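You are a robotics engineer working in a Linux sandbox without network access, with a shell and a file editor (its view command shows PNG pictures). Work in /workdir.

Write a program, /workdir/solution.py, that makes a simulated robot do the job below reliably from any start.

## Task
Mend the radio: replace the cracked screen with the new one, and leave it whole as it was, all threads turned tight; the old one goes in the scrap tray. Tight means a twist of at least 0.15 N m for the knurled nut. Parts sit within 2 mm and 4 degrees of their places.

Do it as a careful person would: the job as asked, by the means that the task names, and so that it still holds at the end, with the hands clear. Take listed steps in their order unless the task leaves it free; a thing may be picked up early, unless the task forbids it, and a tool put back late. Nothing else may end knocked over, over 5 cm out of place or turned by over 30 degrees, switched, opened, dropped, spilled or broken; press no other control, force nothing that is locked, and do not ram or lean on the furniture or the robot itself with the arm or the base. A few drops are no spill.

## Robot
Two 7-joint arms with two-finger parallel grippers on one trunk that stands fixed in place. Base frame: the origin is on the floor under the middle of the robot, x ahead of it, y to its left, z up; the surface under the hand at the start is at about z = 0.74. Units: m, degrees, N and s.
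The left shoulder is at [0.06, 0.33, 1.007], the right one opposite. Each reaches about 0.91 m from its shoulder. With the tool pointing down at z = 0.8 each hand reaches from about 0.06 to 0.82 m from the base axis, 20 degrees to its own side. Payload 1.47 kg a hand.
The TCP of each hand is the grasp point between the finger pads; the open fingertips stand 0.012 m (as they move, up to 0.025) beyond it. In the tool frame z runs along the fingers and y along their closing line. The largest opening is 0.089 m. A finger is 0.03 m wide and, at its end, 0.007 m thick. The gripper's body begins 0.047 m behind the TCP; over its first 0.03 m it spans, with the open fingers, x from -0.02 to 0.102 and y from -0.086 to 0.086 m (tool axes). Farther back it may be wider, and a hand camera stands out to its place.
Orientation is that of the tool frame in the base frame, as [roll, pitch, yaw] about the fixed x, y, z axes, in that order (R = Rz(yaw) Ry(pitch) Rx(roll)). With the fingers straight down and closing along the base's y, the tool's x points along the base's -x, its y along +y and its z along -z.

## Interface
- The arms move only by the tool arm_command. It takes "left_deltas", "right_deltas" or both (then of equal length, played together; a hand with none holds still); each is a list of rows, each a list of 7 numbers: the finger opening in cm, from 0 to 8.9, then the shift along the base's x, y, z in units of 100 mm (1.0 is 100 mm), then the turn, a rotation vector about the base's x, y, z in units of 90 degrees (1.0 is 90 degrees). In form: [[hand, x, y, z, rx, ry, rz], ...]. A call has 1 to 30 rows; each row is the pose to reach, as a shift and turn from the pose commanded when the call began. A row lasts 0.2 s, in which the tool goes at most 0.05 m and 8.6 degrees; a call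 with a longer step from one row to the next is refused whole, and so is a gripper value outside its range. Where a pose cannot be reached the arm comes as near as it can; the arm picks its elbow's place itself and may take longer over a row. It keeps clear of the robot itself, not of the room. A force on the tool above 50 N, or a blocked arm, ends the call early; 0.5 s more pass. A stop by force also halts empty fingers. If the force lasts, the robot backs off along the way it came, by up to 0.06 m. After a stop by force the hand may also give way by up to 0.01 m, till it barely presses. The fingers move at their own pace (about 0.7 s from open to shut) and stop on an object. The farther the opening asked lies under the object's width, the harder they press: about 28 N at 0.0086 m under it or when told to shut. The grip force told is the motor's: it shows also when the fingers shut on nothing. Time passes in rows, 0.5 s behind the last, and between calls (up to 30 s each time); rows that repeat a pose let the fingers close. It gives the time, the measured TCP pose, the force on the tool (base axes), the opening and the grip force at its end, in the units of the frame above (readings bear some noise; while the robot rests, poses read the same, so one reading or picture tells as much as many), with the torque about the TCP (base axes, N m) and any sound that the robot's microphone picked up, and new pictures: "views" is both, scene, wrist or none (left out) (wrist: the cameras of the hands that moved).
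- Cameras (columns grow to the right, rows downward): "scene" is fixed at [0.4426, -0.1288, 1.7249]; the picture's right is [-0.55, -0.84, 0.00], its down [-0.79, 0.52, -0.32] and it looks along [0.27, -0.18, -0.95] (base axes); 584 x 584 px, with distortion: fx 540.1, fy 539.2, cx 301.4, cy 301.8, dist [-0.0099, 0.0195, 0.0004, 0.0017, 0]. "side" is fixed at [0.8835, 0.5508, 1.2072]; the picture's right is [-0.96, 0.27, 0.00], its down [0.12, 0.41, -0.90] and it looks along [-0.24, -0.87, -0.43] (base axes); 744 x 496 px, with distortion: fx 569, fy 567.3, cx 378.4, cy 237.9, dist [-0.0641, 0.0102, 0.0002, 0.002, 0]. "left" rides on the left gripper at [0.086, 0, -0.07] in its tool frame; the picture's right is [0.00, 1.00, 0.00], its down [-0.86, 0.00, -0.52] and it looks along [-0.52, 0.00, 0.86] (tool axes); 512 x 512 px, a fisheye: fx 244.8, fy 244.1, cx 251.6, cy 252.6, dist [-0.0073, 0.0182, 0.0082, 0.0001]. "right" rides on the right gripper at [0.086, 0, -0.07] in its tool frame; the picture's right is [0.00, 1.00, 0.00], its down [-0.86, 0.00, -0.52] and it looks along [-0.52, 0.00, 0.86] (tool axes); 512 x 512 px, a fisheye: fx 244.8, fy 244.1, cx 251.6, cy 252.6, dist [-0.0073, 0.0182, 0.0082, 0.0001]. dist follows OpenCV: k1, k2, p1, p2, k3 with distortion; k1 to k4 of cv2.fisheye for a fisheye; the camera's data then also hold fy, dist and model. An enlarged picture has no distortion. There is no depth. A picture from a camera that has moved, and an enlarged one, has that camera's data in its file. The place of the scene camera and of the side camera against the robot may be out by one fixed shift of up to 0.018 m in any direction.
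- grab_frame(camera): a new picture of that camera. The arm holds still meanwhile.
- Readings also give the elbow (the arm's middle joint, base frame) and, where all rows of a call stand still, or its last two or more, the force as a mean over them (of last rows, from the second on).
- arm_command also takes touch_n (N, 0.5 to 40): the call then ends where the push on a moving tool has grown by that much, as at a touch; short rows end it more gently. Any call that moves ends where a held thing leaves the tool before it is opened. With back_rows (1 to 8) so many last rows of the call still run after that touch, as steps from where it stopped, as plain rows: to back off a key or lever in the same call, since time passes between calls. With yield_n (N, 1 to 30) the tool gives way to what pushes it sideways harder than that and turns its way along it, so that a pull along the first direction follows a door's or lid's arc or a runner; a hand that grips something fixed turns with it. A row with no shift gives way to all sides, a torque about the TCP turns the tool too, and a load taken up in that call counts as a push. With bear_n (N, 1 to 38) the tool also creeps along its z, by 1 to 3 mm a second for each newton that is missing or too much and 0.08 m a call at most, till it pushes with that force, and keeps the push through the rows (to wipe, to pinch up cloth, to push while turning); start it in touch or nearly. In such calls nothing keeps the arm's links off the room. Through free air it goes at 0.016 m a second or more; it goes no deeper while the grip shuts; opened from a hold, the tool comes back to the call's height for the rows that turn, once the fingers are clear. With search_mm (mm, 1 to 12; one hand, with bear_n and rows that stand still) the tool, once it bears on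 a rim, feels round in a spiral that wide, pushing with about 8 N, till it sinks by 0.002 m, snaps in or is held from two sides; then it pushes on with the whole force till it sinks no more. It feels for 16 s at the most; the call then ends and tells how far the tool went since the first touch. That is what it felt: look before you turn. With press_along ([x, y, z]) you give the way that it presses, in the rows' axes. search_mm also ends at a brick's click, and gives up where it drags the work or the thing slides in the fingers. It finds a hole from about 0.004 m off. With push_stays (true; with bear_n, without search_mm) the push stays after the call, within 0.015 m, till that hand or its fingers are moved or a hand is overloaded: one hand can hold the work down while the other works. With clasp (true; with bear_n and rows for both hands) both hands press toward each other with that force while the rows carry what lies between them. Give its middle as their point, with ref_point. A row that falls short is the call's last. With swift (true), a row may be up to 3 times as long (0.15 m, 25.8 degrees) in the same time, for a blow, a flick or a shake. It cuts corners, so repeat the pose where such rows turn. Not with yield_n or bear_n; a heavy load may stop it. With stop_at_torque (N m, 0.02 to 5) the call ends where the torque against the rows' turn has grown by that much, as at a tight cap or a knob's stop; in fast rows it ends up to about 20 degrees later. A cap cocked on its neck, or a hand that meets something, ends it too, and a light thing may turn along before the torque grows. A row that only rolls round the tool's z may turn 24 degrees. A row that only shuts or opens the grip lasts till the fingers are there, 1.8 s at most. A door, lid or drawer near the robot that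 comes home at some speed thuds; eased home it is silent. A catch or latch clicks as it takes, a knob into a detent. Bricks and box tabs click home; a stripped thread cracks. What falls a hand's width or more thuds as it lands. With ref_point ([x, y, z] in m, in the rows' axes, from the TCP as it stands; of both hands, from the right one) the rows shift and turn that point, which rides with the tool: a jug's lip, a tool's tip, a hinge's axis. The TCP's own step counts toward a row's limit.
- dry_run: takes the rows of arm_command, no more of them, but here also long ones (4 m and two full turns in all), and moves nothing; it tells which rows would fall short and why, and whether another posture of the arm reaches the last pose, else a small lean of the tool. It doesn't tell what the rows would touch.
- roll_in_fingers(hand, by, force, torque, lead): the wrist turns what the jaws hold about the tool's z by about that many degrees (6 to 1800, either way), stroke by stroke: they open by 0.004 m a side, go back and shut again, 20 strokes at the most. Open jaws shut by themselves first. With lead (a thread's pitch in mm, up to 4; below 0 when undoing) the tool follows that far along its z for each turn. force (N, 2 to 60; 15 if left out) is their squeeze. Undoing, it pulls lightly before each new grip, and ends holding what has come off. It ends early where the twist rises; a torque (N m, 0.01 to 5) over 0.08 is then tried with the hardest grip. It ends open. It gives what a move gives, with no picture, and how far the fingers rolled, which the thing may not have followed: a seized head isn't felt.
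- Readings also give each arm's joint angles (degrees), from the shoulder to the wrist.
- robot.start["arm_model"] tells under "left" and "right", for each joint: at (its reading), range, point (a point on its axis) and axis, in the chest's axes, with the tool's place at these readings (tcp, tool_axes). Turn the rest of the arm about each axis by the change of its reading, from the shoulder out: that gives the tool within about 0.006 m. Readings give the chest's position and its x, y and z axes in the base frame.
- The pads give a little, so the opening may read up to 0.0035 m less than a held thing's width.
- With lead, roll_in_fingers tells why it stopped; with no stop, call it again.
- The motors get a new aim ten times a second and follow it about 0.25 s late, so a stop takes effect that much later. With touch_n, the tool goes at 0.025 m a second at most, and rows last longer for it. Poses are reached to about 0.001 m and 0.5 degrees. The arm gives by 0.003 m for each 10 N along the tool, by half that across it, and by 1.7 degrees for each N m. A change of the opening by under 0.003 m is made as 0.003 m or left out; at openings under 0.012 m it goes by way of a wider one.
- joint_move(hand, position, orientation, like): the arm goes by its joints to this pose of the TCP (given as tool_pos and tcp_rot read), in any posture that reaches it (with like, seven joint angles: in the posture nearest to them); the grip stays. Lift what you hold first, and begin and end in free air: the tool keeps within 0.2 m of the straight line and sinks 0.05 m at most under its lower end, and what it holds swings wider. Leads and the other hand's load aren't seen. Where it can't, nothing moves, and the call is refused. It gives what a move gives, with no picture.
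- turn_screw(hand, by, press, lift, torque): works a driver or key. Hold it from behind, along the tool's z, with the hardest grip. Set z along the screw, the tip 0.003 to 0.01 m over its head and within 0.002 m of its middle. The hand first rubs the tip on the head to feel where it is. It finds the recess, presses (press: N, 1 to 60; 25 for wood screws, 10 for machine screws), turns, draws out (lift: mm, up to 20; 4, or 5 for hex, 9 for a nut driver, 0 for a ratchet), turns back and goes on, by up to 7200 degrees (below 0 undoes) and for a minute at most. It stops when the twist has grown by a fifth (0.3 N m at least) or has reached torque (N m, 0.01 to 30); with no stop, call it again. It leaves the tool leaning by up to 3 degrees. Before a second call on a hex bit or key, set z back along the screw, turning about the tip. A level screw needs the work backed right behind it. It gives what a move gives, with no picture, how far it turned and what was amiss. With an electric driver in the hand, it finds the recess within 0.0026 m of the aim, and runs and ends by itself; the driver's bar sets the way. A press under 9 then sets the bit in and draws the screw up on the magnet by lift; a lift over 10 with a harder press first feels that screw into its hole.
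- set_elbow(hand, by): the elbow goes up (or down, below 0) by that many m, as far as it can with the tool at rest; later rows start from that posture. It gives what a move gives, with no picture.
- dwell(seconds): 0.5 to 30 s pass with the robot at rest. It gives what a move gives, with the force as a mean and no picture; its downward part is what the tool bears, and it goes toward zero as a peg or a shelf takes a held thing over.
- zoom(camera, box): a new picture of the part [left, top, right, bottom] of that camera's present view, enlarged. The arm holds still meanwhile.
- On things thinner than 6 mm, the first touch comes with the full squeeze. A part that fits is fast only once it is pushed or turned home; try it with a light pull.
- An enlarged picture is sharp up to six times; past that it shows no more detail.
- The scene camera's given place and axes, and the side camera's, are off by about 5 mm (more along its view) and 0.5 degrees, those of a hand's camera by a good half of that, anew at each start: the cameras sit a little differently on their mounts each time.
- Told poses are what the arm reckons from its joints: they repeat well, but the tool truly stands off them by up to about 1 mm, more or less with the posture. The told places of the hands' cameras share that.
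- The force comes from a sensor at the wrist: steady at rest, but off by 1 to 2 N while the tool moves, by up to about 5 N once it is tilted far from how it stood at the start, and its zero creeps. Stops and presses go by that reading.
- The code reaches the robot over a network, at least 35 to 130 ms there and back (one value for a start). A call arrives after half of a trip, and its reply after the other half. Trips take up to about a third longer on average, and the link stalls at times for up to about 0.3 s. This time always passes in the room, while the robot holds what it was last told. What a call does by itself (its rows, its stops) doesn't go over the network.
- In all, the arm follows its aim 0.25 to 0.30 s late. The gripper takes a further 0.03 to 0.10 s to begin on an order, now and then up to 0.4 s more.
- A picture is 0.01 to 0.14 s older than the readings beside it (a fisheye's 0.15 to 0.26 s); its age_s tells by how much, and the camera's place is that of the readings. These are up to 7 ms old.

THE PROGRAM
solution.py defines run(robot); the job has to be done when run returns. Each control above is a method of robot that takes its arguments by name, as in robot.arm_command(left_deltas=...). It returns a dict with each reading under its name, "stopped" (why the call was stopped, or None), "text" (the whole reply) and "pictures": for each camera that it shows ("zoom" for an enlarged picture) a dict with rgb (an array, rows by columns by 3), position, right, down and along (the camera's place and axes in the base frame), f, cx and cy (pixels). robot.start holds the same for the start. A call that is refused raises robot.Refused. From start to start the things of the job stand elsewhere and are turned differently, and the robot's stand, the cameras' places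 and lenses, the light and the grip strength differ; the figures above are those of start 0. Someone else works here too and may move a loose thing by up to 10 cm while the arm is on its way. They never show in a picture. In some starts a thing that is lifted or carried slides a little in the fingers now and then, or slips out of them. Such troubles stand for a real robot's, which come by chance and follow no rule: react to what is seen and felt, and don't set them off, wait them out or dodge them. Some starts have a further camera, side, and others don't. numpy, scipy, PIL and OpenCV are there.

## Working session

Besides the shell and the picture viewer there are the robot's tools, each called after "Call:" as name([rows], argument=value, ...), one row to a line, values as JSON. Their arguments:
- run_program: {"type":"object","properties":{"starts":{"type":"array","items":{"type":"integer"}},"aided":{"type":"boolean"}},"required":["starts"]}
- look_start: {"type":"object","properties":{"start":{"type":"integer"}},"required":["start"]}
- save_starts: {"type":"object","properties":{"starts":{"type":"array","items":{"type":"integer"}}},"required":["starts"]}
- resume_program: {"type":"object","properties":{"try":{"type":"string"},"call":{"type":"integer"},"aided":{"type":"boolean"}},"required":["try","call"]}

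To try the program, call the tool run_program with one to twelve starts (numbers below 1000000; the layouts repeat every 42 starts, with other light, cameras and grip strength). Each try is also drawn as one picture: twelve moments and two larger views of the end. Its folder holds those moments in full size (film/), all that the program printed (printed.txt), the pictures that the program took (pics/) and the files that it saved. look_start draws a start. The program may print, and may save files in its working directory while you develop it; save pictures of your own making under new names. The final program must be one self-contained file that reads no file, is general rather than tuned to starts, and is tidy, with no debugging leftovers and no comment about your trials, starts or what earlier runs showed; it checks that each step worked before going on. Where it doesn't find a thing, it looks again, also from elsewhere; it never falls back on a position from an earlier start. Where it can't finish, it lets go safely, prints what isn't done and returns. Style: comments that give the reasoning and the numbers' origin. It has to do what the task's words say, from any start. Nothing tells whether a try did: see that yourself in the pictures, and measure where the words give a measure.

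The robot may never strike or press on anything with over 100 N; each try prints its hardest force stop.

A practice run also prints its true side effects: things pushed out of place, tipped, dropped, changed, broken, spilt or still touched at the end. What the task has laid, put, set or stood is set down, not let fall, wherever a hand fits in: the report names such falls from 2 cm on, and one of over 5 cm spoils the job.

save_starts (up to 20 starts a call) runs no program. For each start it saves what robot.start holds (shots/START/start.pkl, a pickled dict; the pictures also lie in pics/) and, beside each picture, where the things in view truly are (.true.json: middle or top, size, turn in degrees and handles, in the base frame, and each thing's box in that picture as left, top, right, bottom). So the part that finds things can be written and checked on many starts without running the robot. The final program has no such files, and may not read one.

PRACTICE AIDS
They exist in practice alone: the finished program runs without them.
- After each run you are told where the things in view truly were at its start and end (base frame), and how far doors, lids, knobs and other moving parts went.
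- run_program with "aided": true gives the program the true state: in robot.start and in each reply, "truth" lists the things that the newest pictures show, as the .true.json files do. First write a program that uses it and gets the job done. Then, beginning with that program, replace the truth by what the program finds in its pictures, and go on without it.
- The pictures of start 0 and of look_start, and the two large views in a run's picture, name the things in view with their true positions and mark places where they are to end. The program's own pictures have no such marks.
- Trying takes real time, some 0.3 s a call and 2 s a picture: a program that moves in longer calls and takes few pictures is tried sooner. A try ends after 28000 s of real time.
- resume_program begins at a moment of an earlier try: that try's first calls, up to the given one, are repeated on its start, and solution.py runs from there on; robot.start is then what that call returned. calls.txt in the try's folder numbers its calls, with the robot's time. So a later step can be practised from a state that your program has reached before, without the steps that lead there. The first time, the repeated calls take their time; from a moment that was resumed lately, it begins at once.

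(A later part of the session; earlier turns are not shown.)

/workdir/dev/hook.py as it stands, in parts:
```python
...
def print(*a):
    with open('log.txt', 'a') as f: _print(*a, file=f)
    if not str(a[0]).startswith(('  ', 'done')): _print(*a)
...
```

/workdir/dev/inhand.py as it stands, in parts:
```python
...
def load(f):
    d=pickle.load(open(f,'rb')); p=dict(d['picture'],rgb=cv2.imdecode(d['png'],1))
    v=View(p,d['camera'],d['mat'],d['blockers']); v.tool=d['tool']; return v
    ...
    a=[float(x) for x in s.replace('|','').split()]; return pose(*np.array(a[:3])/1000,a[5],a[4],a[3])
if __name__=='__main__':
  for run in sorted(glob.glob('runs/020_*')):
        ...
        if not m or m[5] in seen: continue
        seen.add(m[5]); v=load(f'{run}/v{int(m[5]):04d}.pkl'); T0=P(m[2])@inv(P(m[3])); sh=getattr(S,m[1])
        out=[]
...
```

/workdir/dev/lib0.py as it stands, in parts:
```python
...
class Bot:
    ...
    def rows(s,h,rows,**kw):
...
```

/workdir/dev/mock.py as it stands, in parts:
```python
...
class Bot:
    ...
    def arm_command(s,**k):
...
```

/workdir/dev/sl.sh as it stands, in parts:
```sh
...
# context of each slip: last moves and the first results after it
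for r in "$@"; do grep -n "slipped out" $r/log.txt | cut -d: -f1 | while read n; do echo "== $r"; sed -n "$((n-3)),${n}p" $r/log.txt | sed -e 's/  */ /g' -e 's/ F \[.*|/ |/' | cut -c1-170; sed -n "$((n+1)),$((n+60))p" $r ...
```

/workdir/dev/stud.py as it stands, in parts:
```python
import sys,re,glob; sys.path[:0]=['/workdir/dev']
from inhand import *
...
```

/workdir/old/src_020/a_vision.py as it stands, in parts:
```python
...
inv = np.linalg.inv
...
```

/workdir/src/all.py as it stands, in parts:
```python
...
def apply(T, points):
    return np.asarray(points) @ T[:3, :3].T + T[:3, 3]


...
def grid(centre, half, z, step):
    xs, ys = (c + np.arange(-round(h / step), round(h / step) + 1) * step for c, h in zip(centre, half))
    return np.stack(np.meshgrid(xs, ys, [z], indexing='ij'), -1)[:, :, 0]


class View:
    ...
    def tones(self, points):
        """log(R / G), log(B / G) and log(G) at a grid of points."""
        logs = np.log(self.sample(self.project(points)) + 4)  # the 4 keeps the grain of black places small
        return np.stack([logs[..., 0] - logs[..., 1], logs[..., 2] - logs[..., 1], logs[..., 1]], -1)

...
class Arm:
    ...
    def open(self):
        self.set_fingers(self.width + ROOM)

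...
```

View /workdir/v/m.png

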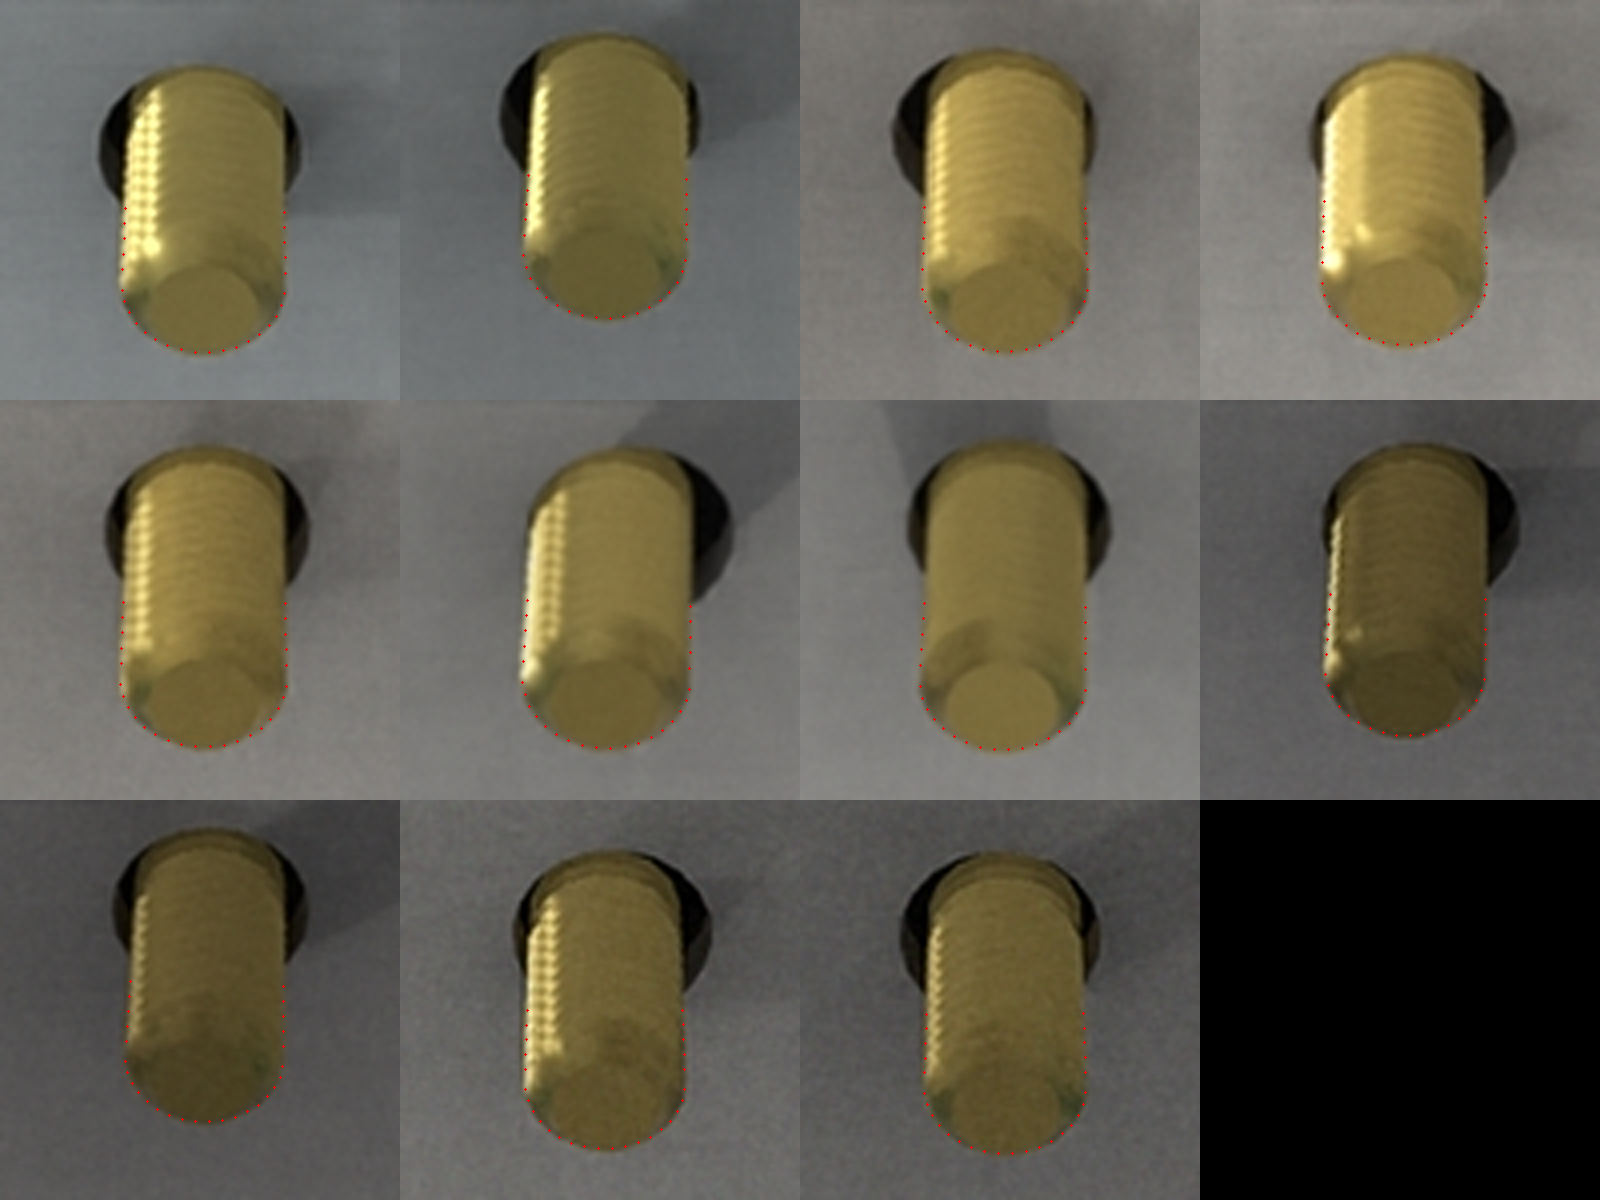

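```bash
cd /workdir && cat > solution.py <<'EOF'
import numpy as np, pickle
np.set_printoptions(precision=2, suppress=True)
def run(robot):
    st = dict(robot.start)
    def P(): return np.array(st['right_tool_pos']) * 1000
    p0 = P(); print('start', p0)
    def cmd(rows, **k):
        r = robot.arm_command(right_deltas=[[0, *(np.array(x) / 100).tolist(), 0, 0, 0] for x in rows], **k); st.update(r)
        print(rows[-1], k, '->', P() - p0, st['right_tcp_rot'], st['right_ft_force'], st['right_moment'], st['right_grip_width'], r['stopped'], r['clock'])
    for i in range(6):
        cmd([(0, 0, -1)] * 3)
EOF
```

```text
(no output)
```

Call:
resume_program(try="022_start11", call=347)

```text
start 11: the program ran to its end; ended at 592 s after 6 calls; force stops 0; side effects: rr nut0 is still touched; picture: runs/024_start11/film.png
truly, at the start (base frame, m): radio body middle [0.678, -0.206, 0.773], turned -138.0 degrees; new screen middle [0.773, -0.007, 0.749], turned -36.0 degrees; screen frame middle [0.634, -0.157, 0.775], turned -138.0 degrees; face plate middle [0.665, -0.192, 0.783], turned -138.0 degrees; knurled nut middle [0.679, -0.112, 0.789], turned -138.0 degrees; knurled nut middle [0.584, -0.197, 0.789], turned -138.0 degrees; cracked screen middle [0.634, -0.157, 0.77], turned -138.0 degrees; scrap top [0.717, 0.262, 0.744], turned -96.0 degrees
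truly, at the end (base frame, m): radio body middle [0.679, -0.207, 0.773], turned -138.0 degrees; new screen middle [0.635, -0.158, 0.77], turned -138.0 degrees; screen frame middle [0.635, -0.158, 0.775], turned -138.0 degrees; face plate middle [0.666, -0.191, 0.783], turned -138.0 degrees; knurled nut middle [0.679, -0.112, 0.795], turned -53.0 degrees; knurled nut middle [0.471, -0.229, 0.747], turned -46.0 degrees; cracked screen middle [0.716, 0.262, 0.753], turned 174.0 degrees; scrap top [0.717, 0.262, 0.744], turned -96.0 degrees; leaflet middle [0.998, -0.189, 0.873], turned -90.0 degrees; scrap tray middle [0.717, 0.262, 0.752], turned -96.0 degrees
start [ 678.6 -112.5  817.6]
(0, 0, -1) {} -> [-0.3 -0.4 -1.7] [179.9, -0.1, 12.0] [-0.4, 0.0, -0.3] [0.0, -0.06, 0.01] 0.0248 None 585.4
(0, 0, -1) {} -> [-0.3 -0.1 -2.5] [179.9, -0.2, 12.0] [-0.3, 0.1, -0.2] [-0.03, -0.05, 0.01] 0.0248 None 586.6
(0, 0, -1) {} -> [-0.3 -0.1 -2.4] [179.9, -0.2, 12.0] [-0.4, 0.1, -0.2] [-0.04, -0.05, 0.01] 0.0248 None 587.8
(0, 0, -1) {} -> [-0.2  0.1 -4.3] [180.0, -0.1, 12.0] [-1.2, 0.1, -0.2] [0.05, -0.03, 0.01] 0.0244 None 589.0
(0, 0, -1) {} -> [-0.2  0.1 -4.3] [180.0, -0.2, 12.0] [-1.4, -0.2, 1.9] [0.06, -0.01, 0.03] 0.0244 None 590.2
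(0, 0, -1) {} -> [-0.2  0.1 -4.3] [179.9, -0.2, 12.0] [-0.9, -0.4, 2.5] [0.06, -0.07, 0.03] 0.0244 None 591.5
```

```bash
cd /workdir && cat > solution.py <<'EOF'
import numpy as np, pickle
np.set_printoptions(precision=2, suppress=True)
def run(robot):
    st = dict(robot.start)
    def P(): return np.array(st['right_tool_pos']) * 1000
    p0 = P(); aim = np.zeros(3)
    def to(*pts):
        nonlocal aim
        r = robot.arm_command(right_deltas=[[0, *((np.array(x) - aim) / 100).tolist(), 0, 0, 0] for x in pts]); st.update(r); aim = np.array(pts[-1], float)
    for r in (1.0, 1.6, 2.2, 3.0):
      for dx, dy in [(r, 0), (-r, 0), (0, r), (0, -r)]:
        to((*aim[:2], 4), (dx, dy, 4), (dx, dy, 4), (dx, dy, 4)); a = P() - p0
        to(*[(dx, dy, z) for z in (2, 1, 0, -1, -2, -3, -3, -3)])
        print((dx, dy), 'hover', a, 'end', P() - p0, st['right_ft_force'], st['right_grip_width'])
EOF
```

```text
(no output)
```

Call:
resume_program(try="022_start11", call=347)

```text
start 11: the program ran to its end; ended at 642 s after 32 calls; force stops 0; side effects: rr nut0 is still touched; picture: runs/025_start11/film.png
truly, at the start (base frame, m): radio body middle [0.678, -0.206, 0.773], turned -138.0 degrees; new screen middle [0.773, -0.007, 0.749], turned -36.0 degrees; screen frame middle [0.634, -0.157, 0.775], turned -138.0 degrees; face plate middle [0.665, -0.192, 0.783], turned -138.0 degrees; knurled nut middle [0.679, -0.112, 0.789], turned -138.0 degrees; knurled nut middle [0.584, -0.197, 0.789], turned -138.0 degrees; cracked screen middle [0.634, -0.157, 0.77], turned -138.0 degrees; scrap top [0.717, 0.262, 0.744], turned -96.0 degrees
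truly, at the end (base frame, m): radio body middle [0.678, -0.207, 0.773], turned -138.0 degrees; new screen middle [0.635, -0.158, 0.77], turned -138.0 degrees; screen frame middle [0.635, -0.158, 0.775], turned -138.0 degrees; face plate middle [0.665, -0.192, 0.783], turned -138.0 degrees; knurled nut middle [0.68, -0.114, 0.799], turned -54.0 degrees; knurled nut middle [0.471, -0.229, 0.747], turned -46.0 degrees; cracked screen middle [0.716, 0.262, 0.753], turned 174.0 degrees; scrap top [0.717, 0.262, 0.744], turned -96.0 degrees; leaflet middle [0.998, -0.189, 0.873], turned -90.0 degrees; scrap tray middle [0.717, 0.262, 0.752], turned -96.0 degrees
(1.0, 0) hover [ 0.9 -0.1  3.7] end [1.9 0.4 0.7] [-0.9, -0.6, 5.3] 0.0248
(-1.0, 0) hover [-1.1  0.2  4.2] end [-0.9  0.1 -2.7] [-0.2, -0.3, 0.0] 0.0248
(0, 1.0) hover [0.  1.  3.9] end [0.5 1.1 0.7] [-1.5, -0.9, 5.5] 0.0248
(0, -1.0) hover [ 0.  -1.   3.9] end [-0.6 -0.1 -4.5] [-1.4, 0.4, -2.3] 0.0244
(1.6, 0) hover [1.5 0.4 3.8] end [2.6 0.5 0.3] [-1.9, -0.7, 4.4] 0.0244
(-1.6, 0) hover [-1.7  0.3  4.2] end [-1.3  0.  -1.7] [2.5, -0.3, 0.8] 0.0244
(0, 1.6) hover [0.1 1.7 4. ] end [0.7 1.9 0.3] [-0.5, -0.3, 4.0] 0.0244
(0, -1.6) hover [ 0.1 -1.5  4.4] end [ 0.7 -1.2  0.3] [-0.4, -0.3, 4.2] 0.0244
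(2.2, 0) hover [1.9 0.3 4. ] end [2.8 0.6 0.3] [-2.0, -0.4, 4.0] 0.0244
(-2.2, 0) hover [-2.3  0.6  4.1] end [-1.9  0.  -2.1] [0.7, -0.7, 0.1] 0.0244
(0, 2.2) hover [0.2 1.7 4. ] end [0.8 2.7 0.2] [-2.0, -0.5, 4.3] 0.0244
(0, -2.2) hover [ 0.4 -2.1  3.8] end [ 0.5 -1.8  0.1] [-0.6, -0.4, 4.4] 0.0244
(3.0, 0) hover [2.4 0.2 4.1] end [3.5 0.1 0.2] [-2.0, -0.7, 4.6] 0.0244
(-3.0, 0) hover [-3.1  0.4  3.9] end [-2.6  0.3  0.2] [-2.0, -0.8, 4.2] 0.0244
(0, 3.0) hover [-0.1  3.5  3.6] end [0.4 3.7 0.1] [-1.6, -0.5, 4.3] 0.0244
(0, -3.0) hover [-0.4 -2.4  3.9] end [ 0.3 -2.2  0.1] [-2.1, -0.7, 4.1] 0.0244
```

```bash
cd /workdir && for r in 0 5 10 11 22 37; do echo == $r; grep -E "NUT (confirm<pick|measure_hold<set_down|confirm<install|measure_hold<pick|sight<look)" runs/022_start$r/printed.txt | awk '!s[$NF]++' | grep -E "q (0.9|1.0)" | cut -c1-150 | head -14; done
```

```text
== 0
  [ 157.1 #87] askew NUT measure_hold<set_down (459.5 -200.1 815.3 | -0.1 0.1 -3.7) d (-0.4 -0.1 -0.1 | -0.0 0.0 -0.0) q 1.00 pic 87
  [ 263.5 #145] askew NUT measure_hold<set_down (569.8 -520.7 815.6 | 0.2 -0.1 -11.2) d (-0.2 -0.1 -0.4 | -0.0 0.0 0.0) q 1.00 pic 145
  [ 278.0 #157] askew NUT confirm<pick (533.3 -513.6 731.6 | -0.2 -9.1 -11.6) d (-2.7 -0.5 -3.7 | 0.0 0.0 0.0) q 0.91 pic 157
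  [ 293.0 #167] askew NUT confirm<pick (534.6 -513.8 733.6 | 2.0 -9.4 -11.3) d (-5.1 0.6 -7.2 | 3.8 3.7 0.1) q 0.93 pic 167
== 5
  [ 142.2 #83] askew NUT measure_hold<set_down (653.8 -80.3 814.3 | 0.1 0.0 18.0) d (-1.0 -0.2 -1.2 | 0.0 0.0 0.0) q 1.00 pic 83
  [ 242.7 #141] askew NUT measure_hold<set_down (436.1 -340.0 815.9 | 0.2 -0.1 -0.7) d (0.5 -0.2 0.5 | 0.0 0.0 0.0) q 1.00 pic 141
  [ 439.0 #274] recog NUT sight<look (655.1 -79.8 739.8 | 0.0 0.0 18.0) d (0.2 0.2 -0.2 | 0.0 0.0 -0.0) q 1.00 pic 274
  [ 440.7 #276] fit NUT confirm<pick (654.5 -79.9 738.8 | 0.0 0.0 18.0) d (-0.6 0.1 -0.9 | 0.0 0.0 -0.0) q 1.00 pic 276
  [ 449.8 #281] askew NUT measure_hold<pick (654.7 -80.2 817.5 | 0.0 0.0 18.0) d (-0.2 -0.4 0.7 | 0.0 0.0 -0.0) q 1.00 pic 281
  [ 465.5 #293] askew NUT confirm<install (610.3 -194.2 787.7 | 0.0 0.0 29.7) d (-2.1 0.8 -0.5 | 0.0 0.0 -0.0) q 1.00 pic 293
  [ 568.5 #350] recog NUT sight<look (435.1 -339.3 740.2 | 0.0 0.0 -0.7) d (0.1 0.7 0.2 | 0.0 0.0 0.0) q 1.00 pic 350
  [ 570.2 #352] fit NUT confirm<pick (434.4 -339.4 739.2 | 0.0 0.0 -0.7) d (-0.7 -0.1 -1.1 | 0.0 0.0 0.0) q 1.00 pic 352
  [ 579.1 #357] askew NUT measure_hold<pick (433.6 -339.9 817.5 | -0.3 0.2 -0.7) d (-0.4 -0.4 0.6 | 0.0 0.0 0.0) q 1.00 pic 357
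  [ 594.6 #369] askew NUT confirm<install (544.0 -303.6 786.9 | 0.0 0.0 -0.0) d (-2.8 -0.1 -0.7 | 0.0 0.0 0.0) q 1.00 pic 369
== 10
  [ 154.5 #87] askew NUT measure_hold<set_down (524.3 -95.8 815.3 | -0.1 0.2 4.8) d (-0.6 -0.2 -0.6 | 0.0 0.0 0.0) q 1.00 pic 87
  [ 256.0 #145] askew NUT measure_hold<set_down (515.2 -394.7 816.7 | 0.0 0.1 -7.7) d (0.3 -0.2 1.5 | 0.0 0.0 0.0) q 1.00 pic 145
  [ 518.7 #305] recog NUT sight<look (525.1 -95.6 739.9 | 0.0 0.0 4.7) d (0.1 -0.6 -0.1 | 0.0 0.0 -0.0) q 1.00 pic 305
  [ 520.2 #307] fit NUT confirm<pick (524.7 -95.6 739.2 | 0.0 0.0 4.7) d (-0.4 0.0 -0.6 | 0.0 0.0 -0.0) q 1.00 pic 307
  [ 529.5 #312] askew NUT measure_hold<pick (525.1 -95.7 816.5 | 0.0 0.0 4.7) d (0.3 0.1 0.6 | 0.0 0.0 -0.0) q 1.00 pic 312
  [ 542.6 #324] askew NUT confirm<install (597.9 -185.8 787.1 | 0.0 0.0 0.8) d (-0.2 0.0 -0.9 | 0.0 0.0 0.0) q 1.00 pic 324
  [ 651.8 #385] recog NUT sight<look (514.8 -394.7 739.6 | 0.0 0.0 -7.9) d (-0.3 0.3 -0.4 | 0.0 0.0 -0.0) q 1.00 pic 385
  [ 653.3 #387] fit NUT confirm<pick (514.3 -394.7 739.4 | 0.0 0.0 -7.9) d (-0.5 -0.1 -0.2 | 0.0 0.0 -0.0) q 1.00 pic 387
  [ 662.6 #392] askew NUT measure_hold<pick (514.3 -395.3 818.0 | 0.0 0.0 -7.9) d (0.3 -0.9 1.3 | 0.0 0.0 -0.0) q 1.00 pic 392
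  [ 674.9 #403] askew NUT confirm<install (598.9 -313.8 788.1 | 0.0 0.0 0.7) d (-0.5 -0.4 0.3 | 0.0 0.0 -0.0) q 1.00 pic 403
== 11
  [ 165.4 #89] askew NUT measure_hold<set_down (644.9 5.0 815.4 | 0.1 -0.1 19.5) d (-0.1 -0.1 -0.5 | 0.0 0.0 -0.0) q 1.00 pic 89
  [ 269.5 #147] askew NUT measure_hold<set_down (470.2 -230.0 814.6 | 0.1 0.0 14.8) d (0.1 -0.1 -0.8 | -0.0 0.0 0.0) q 1.00 pic 147
  [ 563.3 #332] recog NUT sight<look (645.5 4.9 739.5 | 0.0 0.0 19.3) d (0.5 -0.3 -0.5 | 0.0 0.0 -0.0) q 1.00 pic 332
  [ 565.1 #334] fit NUT confirm<pick (645.0 5.2 739.2 | 0.0 0.0 19.3) d (-0.4 0.4 -0.3 | 0.0 0.0 -0.0) q 1.00 pic 334
  [ 574.1 #339] askew NUT measure_hold<pick (645.0 5.0 817.4 | 0.0 0.0 19.3) d (0.4 -0.7 2.0 | 0.0 0.0 -0.0) q 1.00 pic 339
  [ 601.6 #351] askew NUT confirm<install (669.2 -113.1 786.0 | 0.0 0.0 11.9) d (-9.8 1.1 -1.5 | 0.0 0.0 0.0) q 1.00 pic 351
  [ 608.9 #358] askew NUT confirm<pick (669.4 -113.0 786.9 | 0.0 0.0 11.9) d (-1.2 -0.2 -2.5 | 0.0 0.0 -0.0) q 1.00 pic 358
  [ 615.1 #363] askew NUT measure_hold<pick (670.2 -111.4 815.4 | 5.7 -10.2 11.6) d (1.0 1.0 -0.8 | 5.5 -10.3 -0.5) q 1.00 pic 363
  [ 617.8 #365] askew NUT measure_hold<set_down (615.4 2.8 814.0 | 8.3 -6.1 10.9) d (0.3 1.2 -2.5 | 8.1 -6.1 -0.4) q 1.00 pic 365
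  [ 629.2 #375] askew NUT confirm<pick (598.4 -46.2 787.0 | 0.0 0.0 7.7) d (-0.7 -0.0 -0.1 | 0.0 0.0 0.0) q 1.00 pic 375
  [ 635.4 #380] askew NUT measure_hold<pick (598.8 -45.2 815.3 | 9.1 -7.8 7.1) d (0.8 0.7 -0.6 | 8.7 -7.9 -0.6) q 1.00 pic 380
  [ 637.4 #382] askew NUT measure_hold<set_down (616.5 1.2 815.9 | 8.5 -8.7 6.8) d (1.0 1.0 -0.9 | 8.4 -8.3 -0.6) q 1.00 pic 382
  [ 670.4 #403] recog NUT sight<look (577.9 -9.7 739.6 | 0.0 0.0 3.1) d (13.4 9.6 -0.4 | 0.0 0.0 0.0) q 1.00 pic 403
  [ 672.0 #405] recog NUT sight<look (577.8 -9.8 739.3 | 0.0 0.0 3.1) d (-0.0 -0.0 -0.7 | 0.0 0.0 -0.0) q 1.00 pic 405
== 22
  [ 161.8 #89] askew NUT measure_hold<set_down (609.2 -74.8 815.1 | 0.3 0.2 22.7) d (0.1 -0.1 -0.7 | -0.0 0.0 -0.0) q 1.00 pic 89
  [ 264.6 #147] askew NUT measure_hold<set_down (659.7 -395.5 815.0 | -0.1 0.1 11.4) d (-0.3 -0.0 -0.5 | -0.0 0.0 -0.0) q 1.00 pic 147
  [ 536.4 #317] recog NUT sight<look (610.4 -75.0 739.4 | 0.0 0.0 22.5) d (0.3 -0.2 -0.6 | 0.0 0.0 -0.0) q 1.00 pic 317
  [ 538.1 #319] fit NUT confirm<pick (610.2 -75.2 739.1 | 0.0 0.0 22.5) d (-0.2 -0.1 -0.2 | 0.0 0.0 -0.0) q 1.00 pic 319
  [ 547.4 #324] askew NUT measure_hold<pick (610.0 -75.5 816.1 | 0.0 0.1 22.5) d (0.0 0.1 0.6 | 0.0 0.0 0.0) q 1.00 pic 324
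  [ 565.5 #336] askew NUT confirm<install (691.6 -161.1 786.9 | 0.0 0.0 37.1) d (-1.7 0.7 -0.5 | 0.0 0.0 0.0) q 1.00 pic 336
  [ 671.0 #393] recog NUT sight<look (660.3 -394.9 739.2 | 0.0 0.0 11.4) d (0.3 0.0 -0.8 | 0.0 0.0 -0.0) q 1.00 pic 393
  [ 672.8 #395] fit NUT confirm<pick (659.6 -394.4 738.5 | 0.0 0.0 11.4) d (-0.6 0.6 -0.7 | 0.0 0.0 -0.0) q 1.00 pic 395
  [ 682.0 #400] askew NUT measure_hold<pick (660.2 -394.7 817.5 | -0.0 -0.1 11.4) d (-0.2 -0.4 0.8 | -0.0 0.0 0.0) q 1.00 pic 400
  [ 701.7 #412] askew NUT confirm<install (706.7 -287.0 786.6 | 0.0 0.0 6.9) d (-2.5 0.3 -1.1 | 0.0 0.0 -0.0) q 1.00 pic 412
== 37
  [ 160.8 #89] askew NUT measure_hold<set_down (414.1 -75.4 815.7 | 0.2 -0.2 12.6) d (-0.7 -0.2 -0.3 | 0.0 0.0 -0.0) q 1.00 pic 89
  [ 261.6 #147] askew NUT measure_hold<set_down (399.4 -384.8 814.8 | 0.0 -0.1 -6.6) d (-0.4 -0.2 -0.3 | 0.0 0.0 0.0) q 1.00 pic 147
  [ 527.2 #314] recog NUT sight<look (415.4 -74.9 739.8 | 0.0 0.0 12.5) d (0.4 0.0 -0.2 | 0.0 0.0 0.0) q 1.00 pic 314
  [ 529.0 #316] fit NUT confirm<pick (415.6 -74.5 739.6 | 0.0 0.0 12.5) d (0.3 0.4 -0.2 | 0.0 0.0 0.0) q 1.00 pic 316
  [ 538.2 #321] askew NUT measure_hold<pick (415.3 -75.1 817.1 | 0.0 0.0 12.4) d (-0.9 -0.1 0.6 | 0.0 0.0 0.0) q 1.00 pic 321
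  [ 557.1 #333] askew NUT confirm<install (482.4 -170.9 787.1 | 0.0 0.0 -2.2) d (-2.7 -1.9 -1.3 | 0.0 0.0 -0.0) q 1.00 pic 333
  [ 662.8 #394] recog NUT sight<look (400.7 -384.9 739.8 | 0.0 0.0 -6.7) d (0.7 0.2 -0.2 | 0.0 0.0 -0.0) q 1.00 pic 394
  [ 664.6 #396] fit NUT confirm<pick (400.4 -384.5 738.9 | 0.0 0.0 -6.7) d (-0.4 0.3 -0.9 | 0.0 0.0 -0.0) q 1.00 pic 396
  [ 673.6 #401] askew NUT measure_hold<pick (399.4 -383.9 817.5 | 0.0 0.0 -6.7) d (-0.4 0.3 1.0 | 0.0 0.0 0.0) q 1.00 pic 401
  [ 688.1 #414] askew NUT confirm<install (479.2 -300.0 787.6 | 0.0 0.0 -1.6) d (-0.2 -0.6 -0.4 | 0.0 0.0 0.0) q 1.00 pic 414
```

```bash
cd /workdir && python - <<'EOF'
import json,glob
f=glob.glob('shots/0/pics/*right*.true.json')[0]
for t in json.load(open(f)) if isinstance(json.load(open(f)),list) else json.load(open(f)).items(): print(t)
EOF
```

```text
('time_s', 0.0)
('things', [{'name': 'radio body', 'centre': [0.633, -0.318, 0.773], 'size': [0.17, 0.19, 0.066], 'yaw': -63.0, 'tilt': 0, 'foot_top_z': [0.74, 0.806], 'box': [260, 214, 366, 321]}, {'name': 'new screen', 'centre': [0.694, -0.12, 0.749], 'size': [0.052, 0.032, 0.019], 'yaw': -157.0, 'tilt': 0, 'foot_top_z': [0.74, 0.759], 'box': [393, 285, 412, 312]}, {'name': 'screen frame', 'centre': [0.574, -0.348, 0.775], 'size': [0.065, 0.045, 0.018], 'yaw': -63.0, 'tilt': 0, 'foot_top_z': [0.766, 0.783], 'box': [294, 244, 337, 278]}, {'name': 'face plate', 'centre': [0.615, -0.327, 0.783], 'size': [0.17, 0.15, 0.034], 'yaw': -63.0, 'tilt': 0, 'foot_top_z': [0.766, 0.8], 'box': [260, 221, 377, 325]}, {'name': 'knurled nut', 'centre': [0.541, -0.293, 0.789], 'size': [0.025, 0.024, 0.014], 'yaw': -63.0, 'tilt': 0, 'foot_top_z': [0.782, 0.796], 'box': [347, 237, 364, 255]}, {'name': 'knurled nut', 'centre': [0.6, -0.407, 0.789],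 'size': [0.025, 0.024, 0.014], 'yaw': -63.0, 'tilt': 0, 'foot_top_z': [0.782, 0.796], 'box': [269, 270, 287, 287]}, {'name': 'cracked screen', 'centre': [0.574, -0.348, 0.77], 'size': [0.052, 0.032, 0.019], 'yaw': -63.0, 'tilt': 0, 'foot_top_z': [0.761, 0.78], 'box': [301, 250, 333, 273]}, {'name': 'scrap', 'top': [0.789, 0.009, 0.744], 'size': [0.124, 0.094], 'yaw': -90.0}, {'name': 'scrap tray', 'centre': [0.789, 0.009, 0.752], 'size': [0.13, 0.1, 0.025], 'yaw': -90.0, 'tilt': 0, 'foot_top_z': [0.74, 0.765], 'box': [400, 304, 455, 343]}])
```

```bash
cd /workdir && cat > dev/scr.py <<'EOF'
import sys,re,glob; sys.path[:0]=['/workdir/dev']
from inhand import *
def cases(name,runs='runs/02[2-9]_*',pat=r'(?:askew|fit) %s (\S+) \(([^)]*)\) d \(([^)]*)\) q (\S+) pic (\d+)'):
    for run in sorted(glob.glob(runs)):
        import os
        f=run+'/log.txt' if os.path.exists(run+'/log.txt') else run+'/printed.txt'
        seen=set()
        for l in open(f):
            m=re.search(pat%name,l)
            if m and m[5] not in seen:
                seen.add(m[5]); yield run[5:],m[1],int(m[5]),load(f'{run}/v{int(m[5]):04d}.pkl'),P(m[2]),P(m[2])@inv(P(m[3])),float(m[4])
if __name__=='__main__':
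    ims=[]
    for run,who,n,v,T,T0,q in cases('SCREEN'):
        print(run,who,n,q,((T-T0)[:3,3]*1000))
        if 'measure' in who and (run.endswith('t0') or 'install' in who):
            im=v.picture['rgb'][...,::-1].copy(); cv2.putText(im,f'{run[-7:]} {n}',(5,25),0,.8,(0,0,255),2); ims.append(cv2.resize(im,(320,320)))
    ims=ims[:20]; ims+=[ims[0]*0]*(-len(ims)%5)
    cv2.imwrite('v/m.png',np.vstack([np.hstack(ims[j:j+5]) for j in range(0,len(ims),5)]))
EOF
python dev/scr.py | grep start0
```

```text
022_start0 confirm<pick 232 1.0 [-0.27  0.31 -0.2 ]
022_start0 measure_hold<pick 237 0.88 [-1.31  1.01  0.7 ]
022_start0 measure_hold<set_down 239 0.99 [ 1.29 -0.34 -0.3 ]
022_start0 confirm<pick 250 0.99 [-0.39  0.77 -2.1 ]
022_start0 measure_hold<pick 255 0.99 [0.05 0.09 0.3 ]
022_start0 measure_hold<set_down 259 0.98 [0. 0. 0.]
022_start0 confirm<pick 274 1.0 [-0.15 -0.17 -0.3 ]
022_start0 measure_hold<pick 279 1.0 [ 0.49 -0.12  0.5 ]
022_start0 measure_hold<install 283 0.94 [ 1.75 -5.74  3.  ]
022_start0 measure_hold<set_down 289 0.89 [ 0.05 -0.09  0.1 ]
022_start0 confirm<pick 301 1.0 [-0.32  0.62  0.  ]
022_start0 measure_hold<pick 306 0.89 [0.26 0.59 0.2 ]
022_start0 measure_hold<install 310 0.93 [ 1.86 -5.8   2.79]
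022_start0 measure_hold<set_down 316 0.87 [ 0.  -0.   0.1]
022_start0 confirm<pick 328 1.0 [-0.55  0.84 -0.2 ]
022_start0 measure_hold<pick 333 0.87 [-0.12 -0.63  0.4 ]
022_start0 measure_hold<install 337 0.89 [ 1.74 -5.52  6.2 ]
022_start0 measure_hold<set_down 343 0.84 [ 0.05 -0.09  0.1 ]
022_start0 confirm<pick 355 1.0 [-0.1   0.62 -0.1 ]
022_start0 measure_hold<pick 360 0.82 [ 1.16 -2.89  4.3 ]
022_start0 measure_hold<install 364 0.88 [ 0.28 -0.76  1.  ]
022_start0 measure_hold<set_down 371 0.79 [ 0.97 -2.31  1.9 ]
022_start0 confirm<pick 383 1.0 [-0.28  0.76 -0.1 ]
022_start0 measure_hold<pick 388 0.86 [ 0.23 -0.22  0.3 ]
022_start0 measure_hold<install 392 0.9 [ 1.81 -5.69  6.31]
022_start0 measure_hold<set_down 398 0.84 [0. 0. 0.]
022_start0 confirm<pick 410 1.0 [-0.06  0.76  0.  ]
022_start0 measure_hold<pick 415 0.87 [ 0.05 -0.31  0.5 ]
022_start0 measure_hold<install 419 0.89 [ 1.87 -5.55  6.31]
022_start0 measure_hold<set_down 427 0.83 [ 0.09 -0.18  0.2 ]
```

View /workdir/v/m.png

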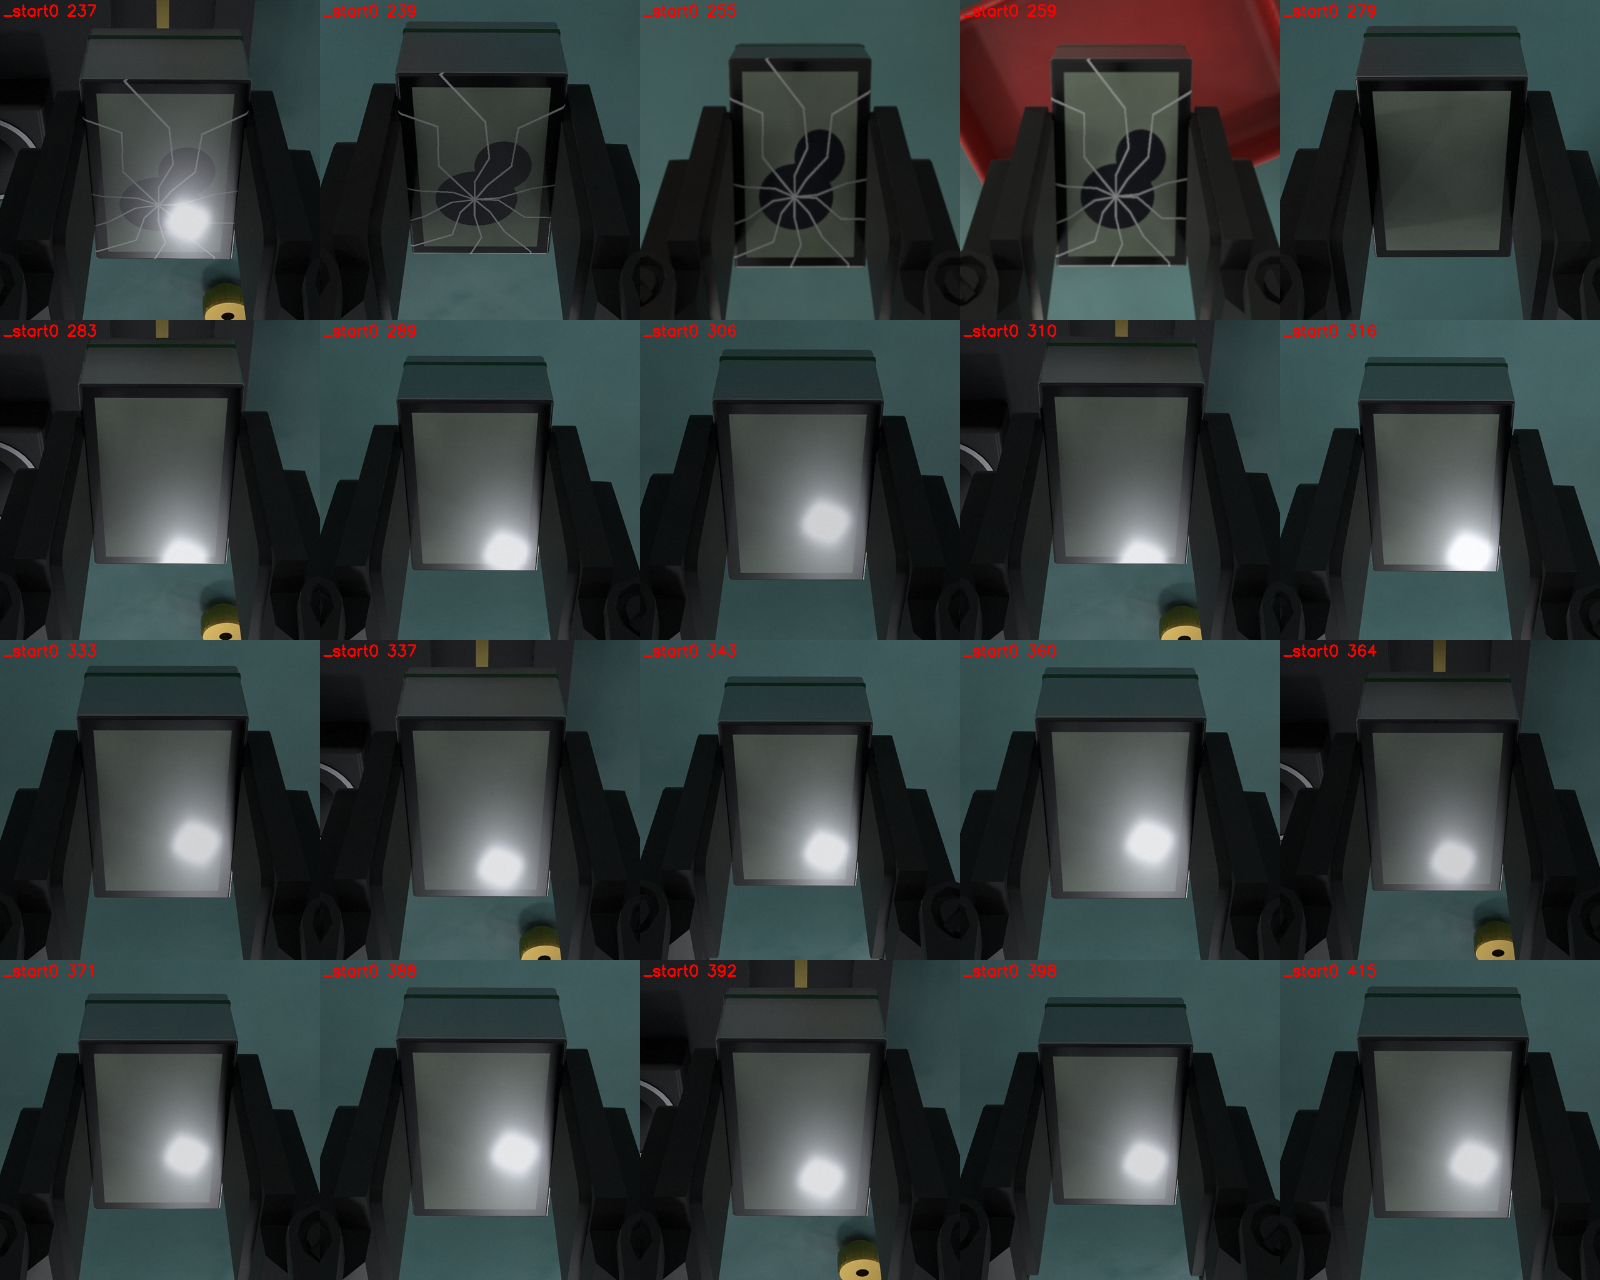

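```bash
cd /workdir && cat > dev/scr2.py <<'EOF'
import sys; sys.path[:0]=['/workdir/dev']
from scr import *
rng=np.random.default_rng(0)
C=list(cases('SCREEN'))+list(cases('SCREEN','runs/022_*',r'recog %s (\S+) \(([^)]*)\) d \(([^)]*)\) q (0.9\S+|1.00) pic (\d+)'))
print(len(C))
for run,who,n,v,T,T0,q in C:
    if n%3: continue
    pts=apply(T,grid((0,0),(.02,.01),.019,.002)); t=v.tones(pts).reshape(-1,3)
    bz=apply(T,np.array([[[x,y,.019] for x in np.linspace(-.022,.022,12)] for y in(-.0145,.0145)])); b=v.tones(bz).reshape(-1,3)
    print(run,who,n,'mat',v.mat,'win',np.median(t,0)-v.mat*[1,1,0],'bez',np.median(b,0)-v.mat*[1,1,0])
EOF
python dev/scr2.py
```

```text
130
022_start0 measure_hold<pick 237 mat [-0.37  0.01  4.55] win [0.34 0.   4.6 ] bez [0.35 0.04 3.78]
022_start0 measure_hold<pick 255 mat [-0.36 -0.03  4.52] win [ 0.28 -0.09  4.22] bez [0.36 0.04 2.14]
022_start0 measure_hold<pick 279 mat [-0.37  0.01  4.55] win [ 0.27 -0.09  4.17] bez [0.35 0.04 2.14]
022_start0 measure_hold<pick 306 mat [-0.37  0.01  4.55] win [ 0.32 -0.01  4.68] bez [0.35 0.04 3.68]
022_start0 measure_hold<pick 333 mat [-0.37  0.01  4.55] win [ 0.32 -0.01  4.64] bez [0.35 0.04 3.51]
022_start0 measure_hold<pick 360 mat [-0.37  0.01  4.55] win [ 0.32 -0.01  4.79] bez [0.33 0.03 3.63]
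022_start10 measure_hold<pick 204 mat [-0.39  0.02  4.48] win [ 0.29 -0.07  4.36] bez [0.36 0.04 2.49]
022_start10 measure_hold<pick 222 mat [-0.43  0.08  4.23] win [ 0.29 -0.07  3.82] bez [0.37 0.01 2.19]
022_start10 measure_hold<pick 246 mat [-0.39  0.02  4.48] win [ 0.29 -0.08  4.22] bez [0.35 0.03 2.21]
022_start11 measure_hold<pick 198 mat [-0.34 -0.02  4.68] win [ 0.29 -0.07  4.62] bez [0.36 0.04 2.81]
022_start11 measure_hold<pick 216 mat [-0.4  -0.01  4.73] win [ 0.29 -0.07  4.55] bez [0.35 0.04 3.17]
022_start11 measure_hold<pick 255 mat [-0.34 -0.02  4.68] win [ 0.27 -0.1   4.5 ] bez [0.36 0.05 3.03]
022_start11 confirm<pick 267 mat [-0.34 -0.02  4.68] win [ 0.27 -0.1   4.72] bez [0.35 0.04 3.67]
022_start11 measure_hold<install 276 mat [-0.34 -0.02  4.68] win [ 0.29 -0.07  4.54] bez [0.37 0.07 2.57]
022_start22 measure_hold<pick 198 mat [-0.36 -0.    4.65] win [ 0.29 -0.05  4.37] bez [0.35 0.06 2.75]
022_start22 measure_hold<pick 216 mat [-0.4   0.    4.51] win [ 0.31 -0.07  4.44] bez [0.36 0.03 2.8 ]
022_start22 measure_hold<pick 240 mat [-0.36 -0.    4.65] win [ 0.27 -0.1   4.39] bez [0.35 0.06 2.33]
022_start22 confirm<pick 252 mat [-0.36 -0.    4.65] win [ 0.27 -0.09  4.66] bez [0.35 0.05 3.67]
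022_start22 measure_hold<install 261 mat [-0.36 -0.    4.65] win [ 0.28 -0.06  4.41] bez [0.34 0.06 2.47]
022_start37 measure_hold<pick 198 mat [-0.36  0.01  4.33] win [ 0.31 -0.07  4.07] bez [0.39 0.05 2.29]
022_start37 measure_hold<pick 216 mat [-0.37  0.06  4.43] win [ 0.29 -0.07  4.08] bez [0.36 0.06 2.78]
022_start37 measure_hold<pick 240 mat [-0.36  0.01  4.33] win [ 0.29 -0.08  4.14] bez [0.38 0.07 2.16]
022_start5 measure_hold<pick 192 mat [-0.35 -0.    4.52] win [ 0.3  -0.05  4.25] bez [0.35 0.03 2.46]
022_start5 confirm<pick 210 mat [-0.35 -0.    4.52] win [ 0.27 -0.1   4.53] bez [0.34 0.06 3.43]
022_start5 measure_hold<install 219 mat [-0.35 -0.    4.52] win [ 0.29 -0.07  4.35] bez [0.33 0.02 2.26]
022_start0 sight<suggested 33 mat [-0.37  0.01  4.55] win [ 0.26 -0.11  4.6 ] bez [0.35 0.03 3.44]
022_start0 sight<look 381 mat [-0.37  0.01  4.55] win [ 0.26 -0.11  4.51] bez [0.34 0.06 3.09]
022_start0 sight<look 408 mat [-0.37  0.01  4.55] win [ 0.26 -0.11  4.61] bez [0.35 0.06 3.21]
022_start10 sight<suggested 33 mat [-0.39  0.02  4.48] win [ 0.27 -0.11  4.65] bez [0.34 0.04 3.45]
022_start11 sight<look 561 mat [-0.34 -0.02  4.68] win [ 0.27 -0.1   5.03] bez [0.36 0.03 3.86]
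022_start5 sight<look 204 mat [-0.35 -0.    4.52] win [ 0.26 -0.1   4.9 ] bez [0.35 0.06 3.44]
```

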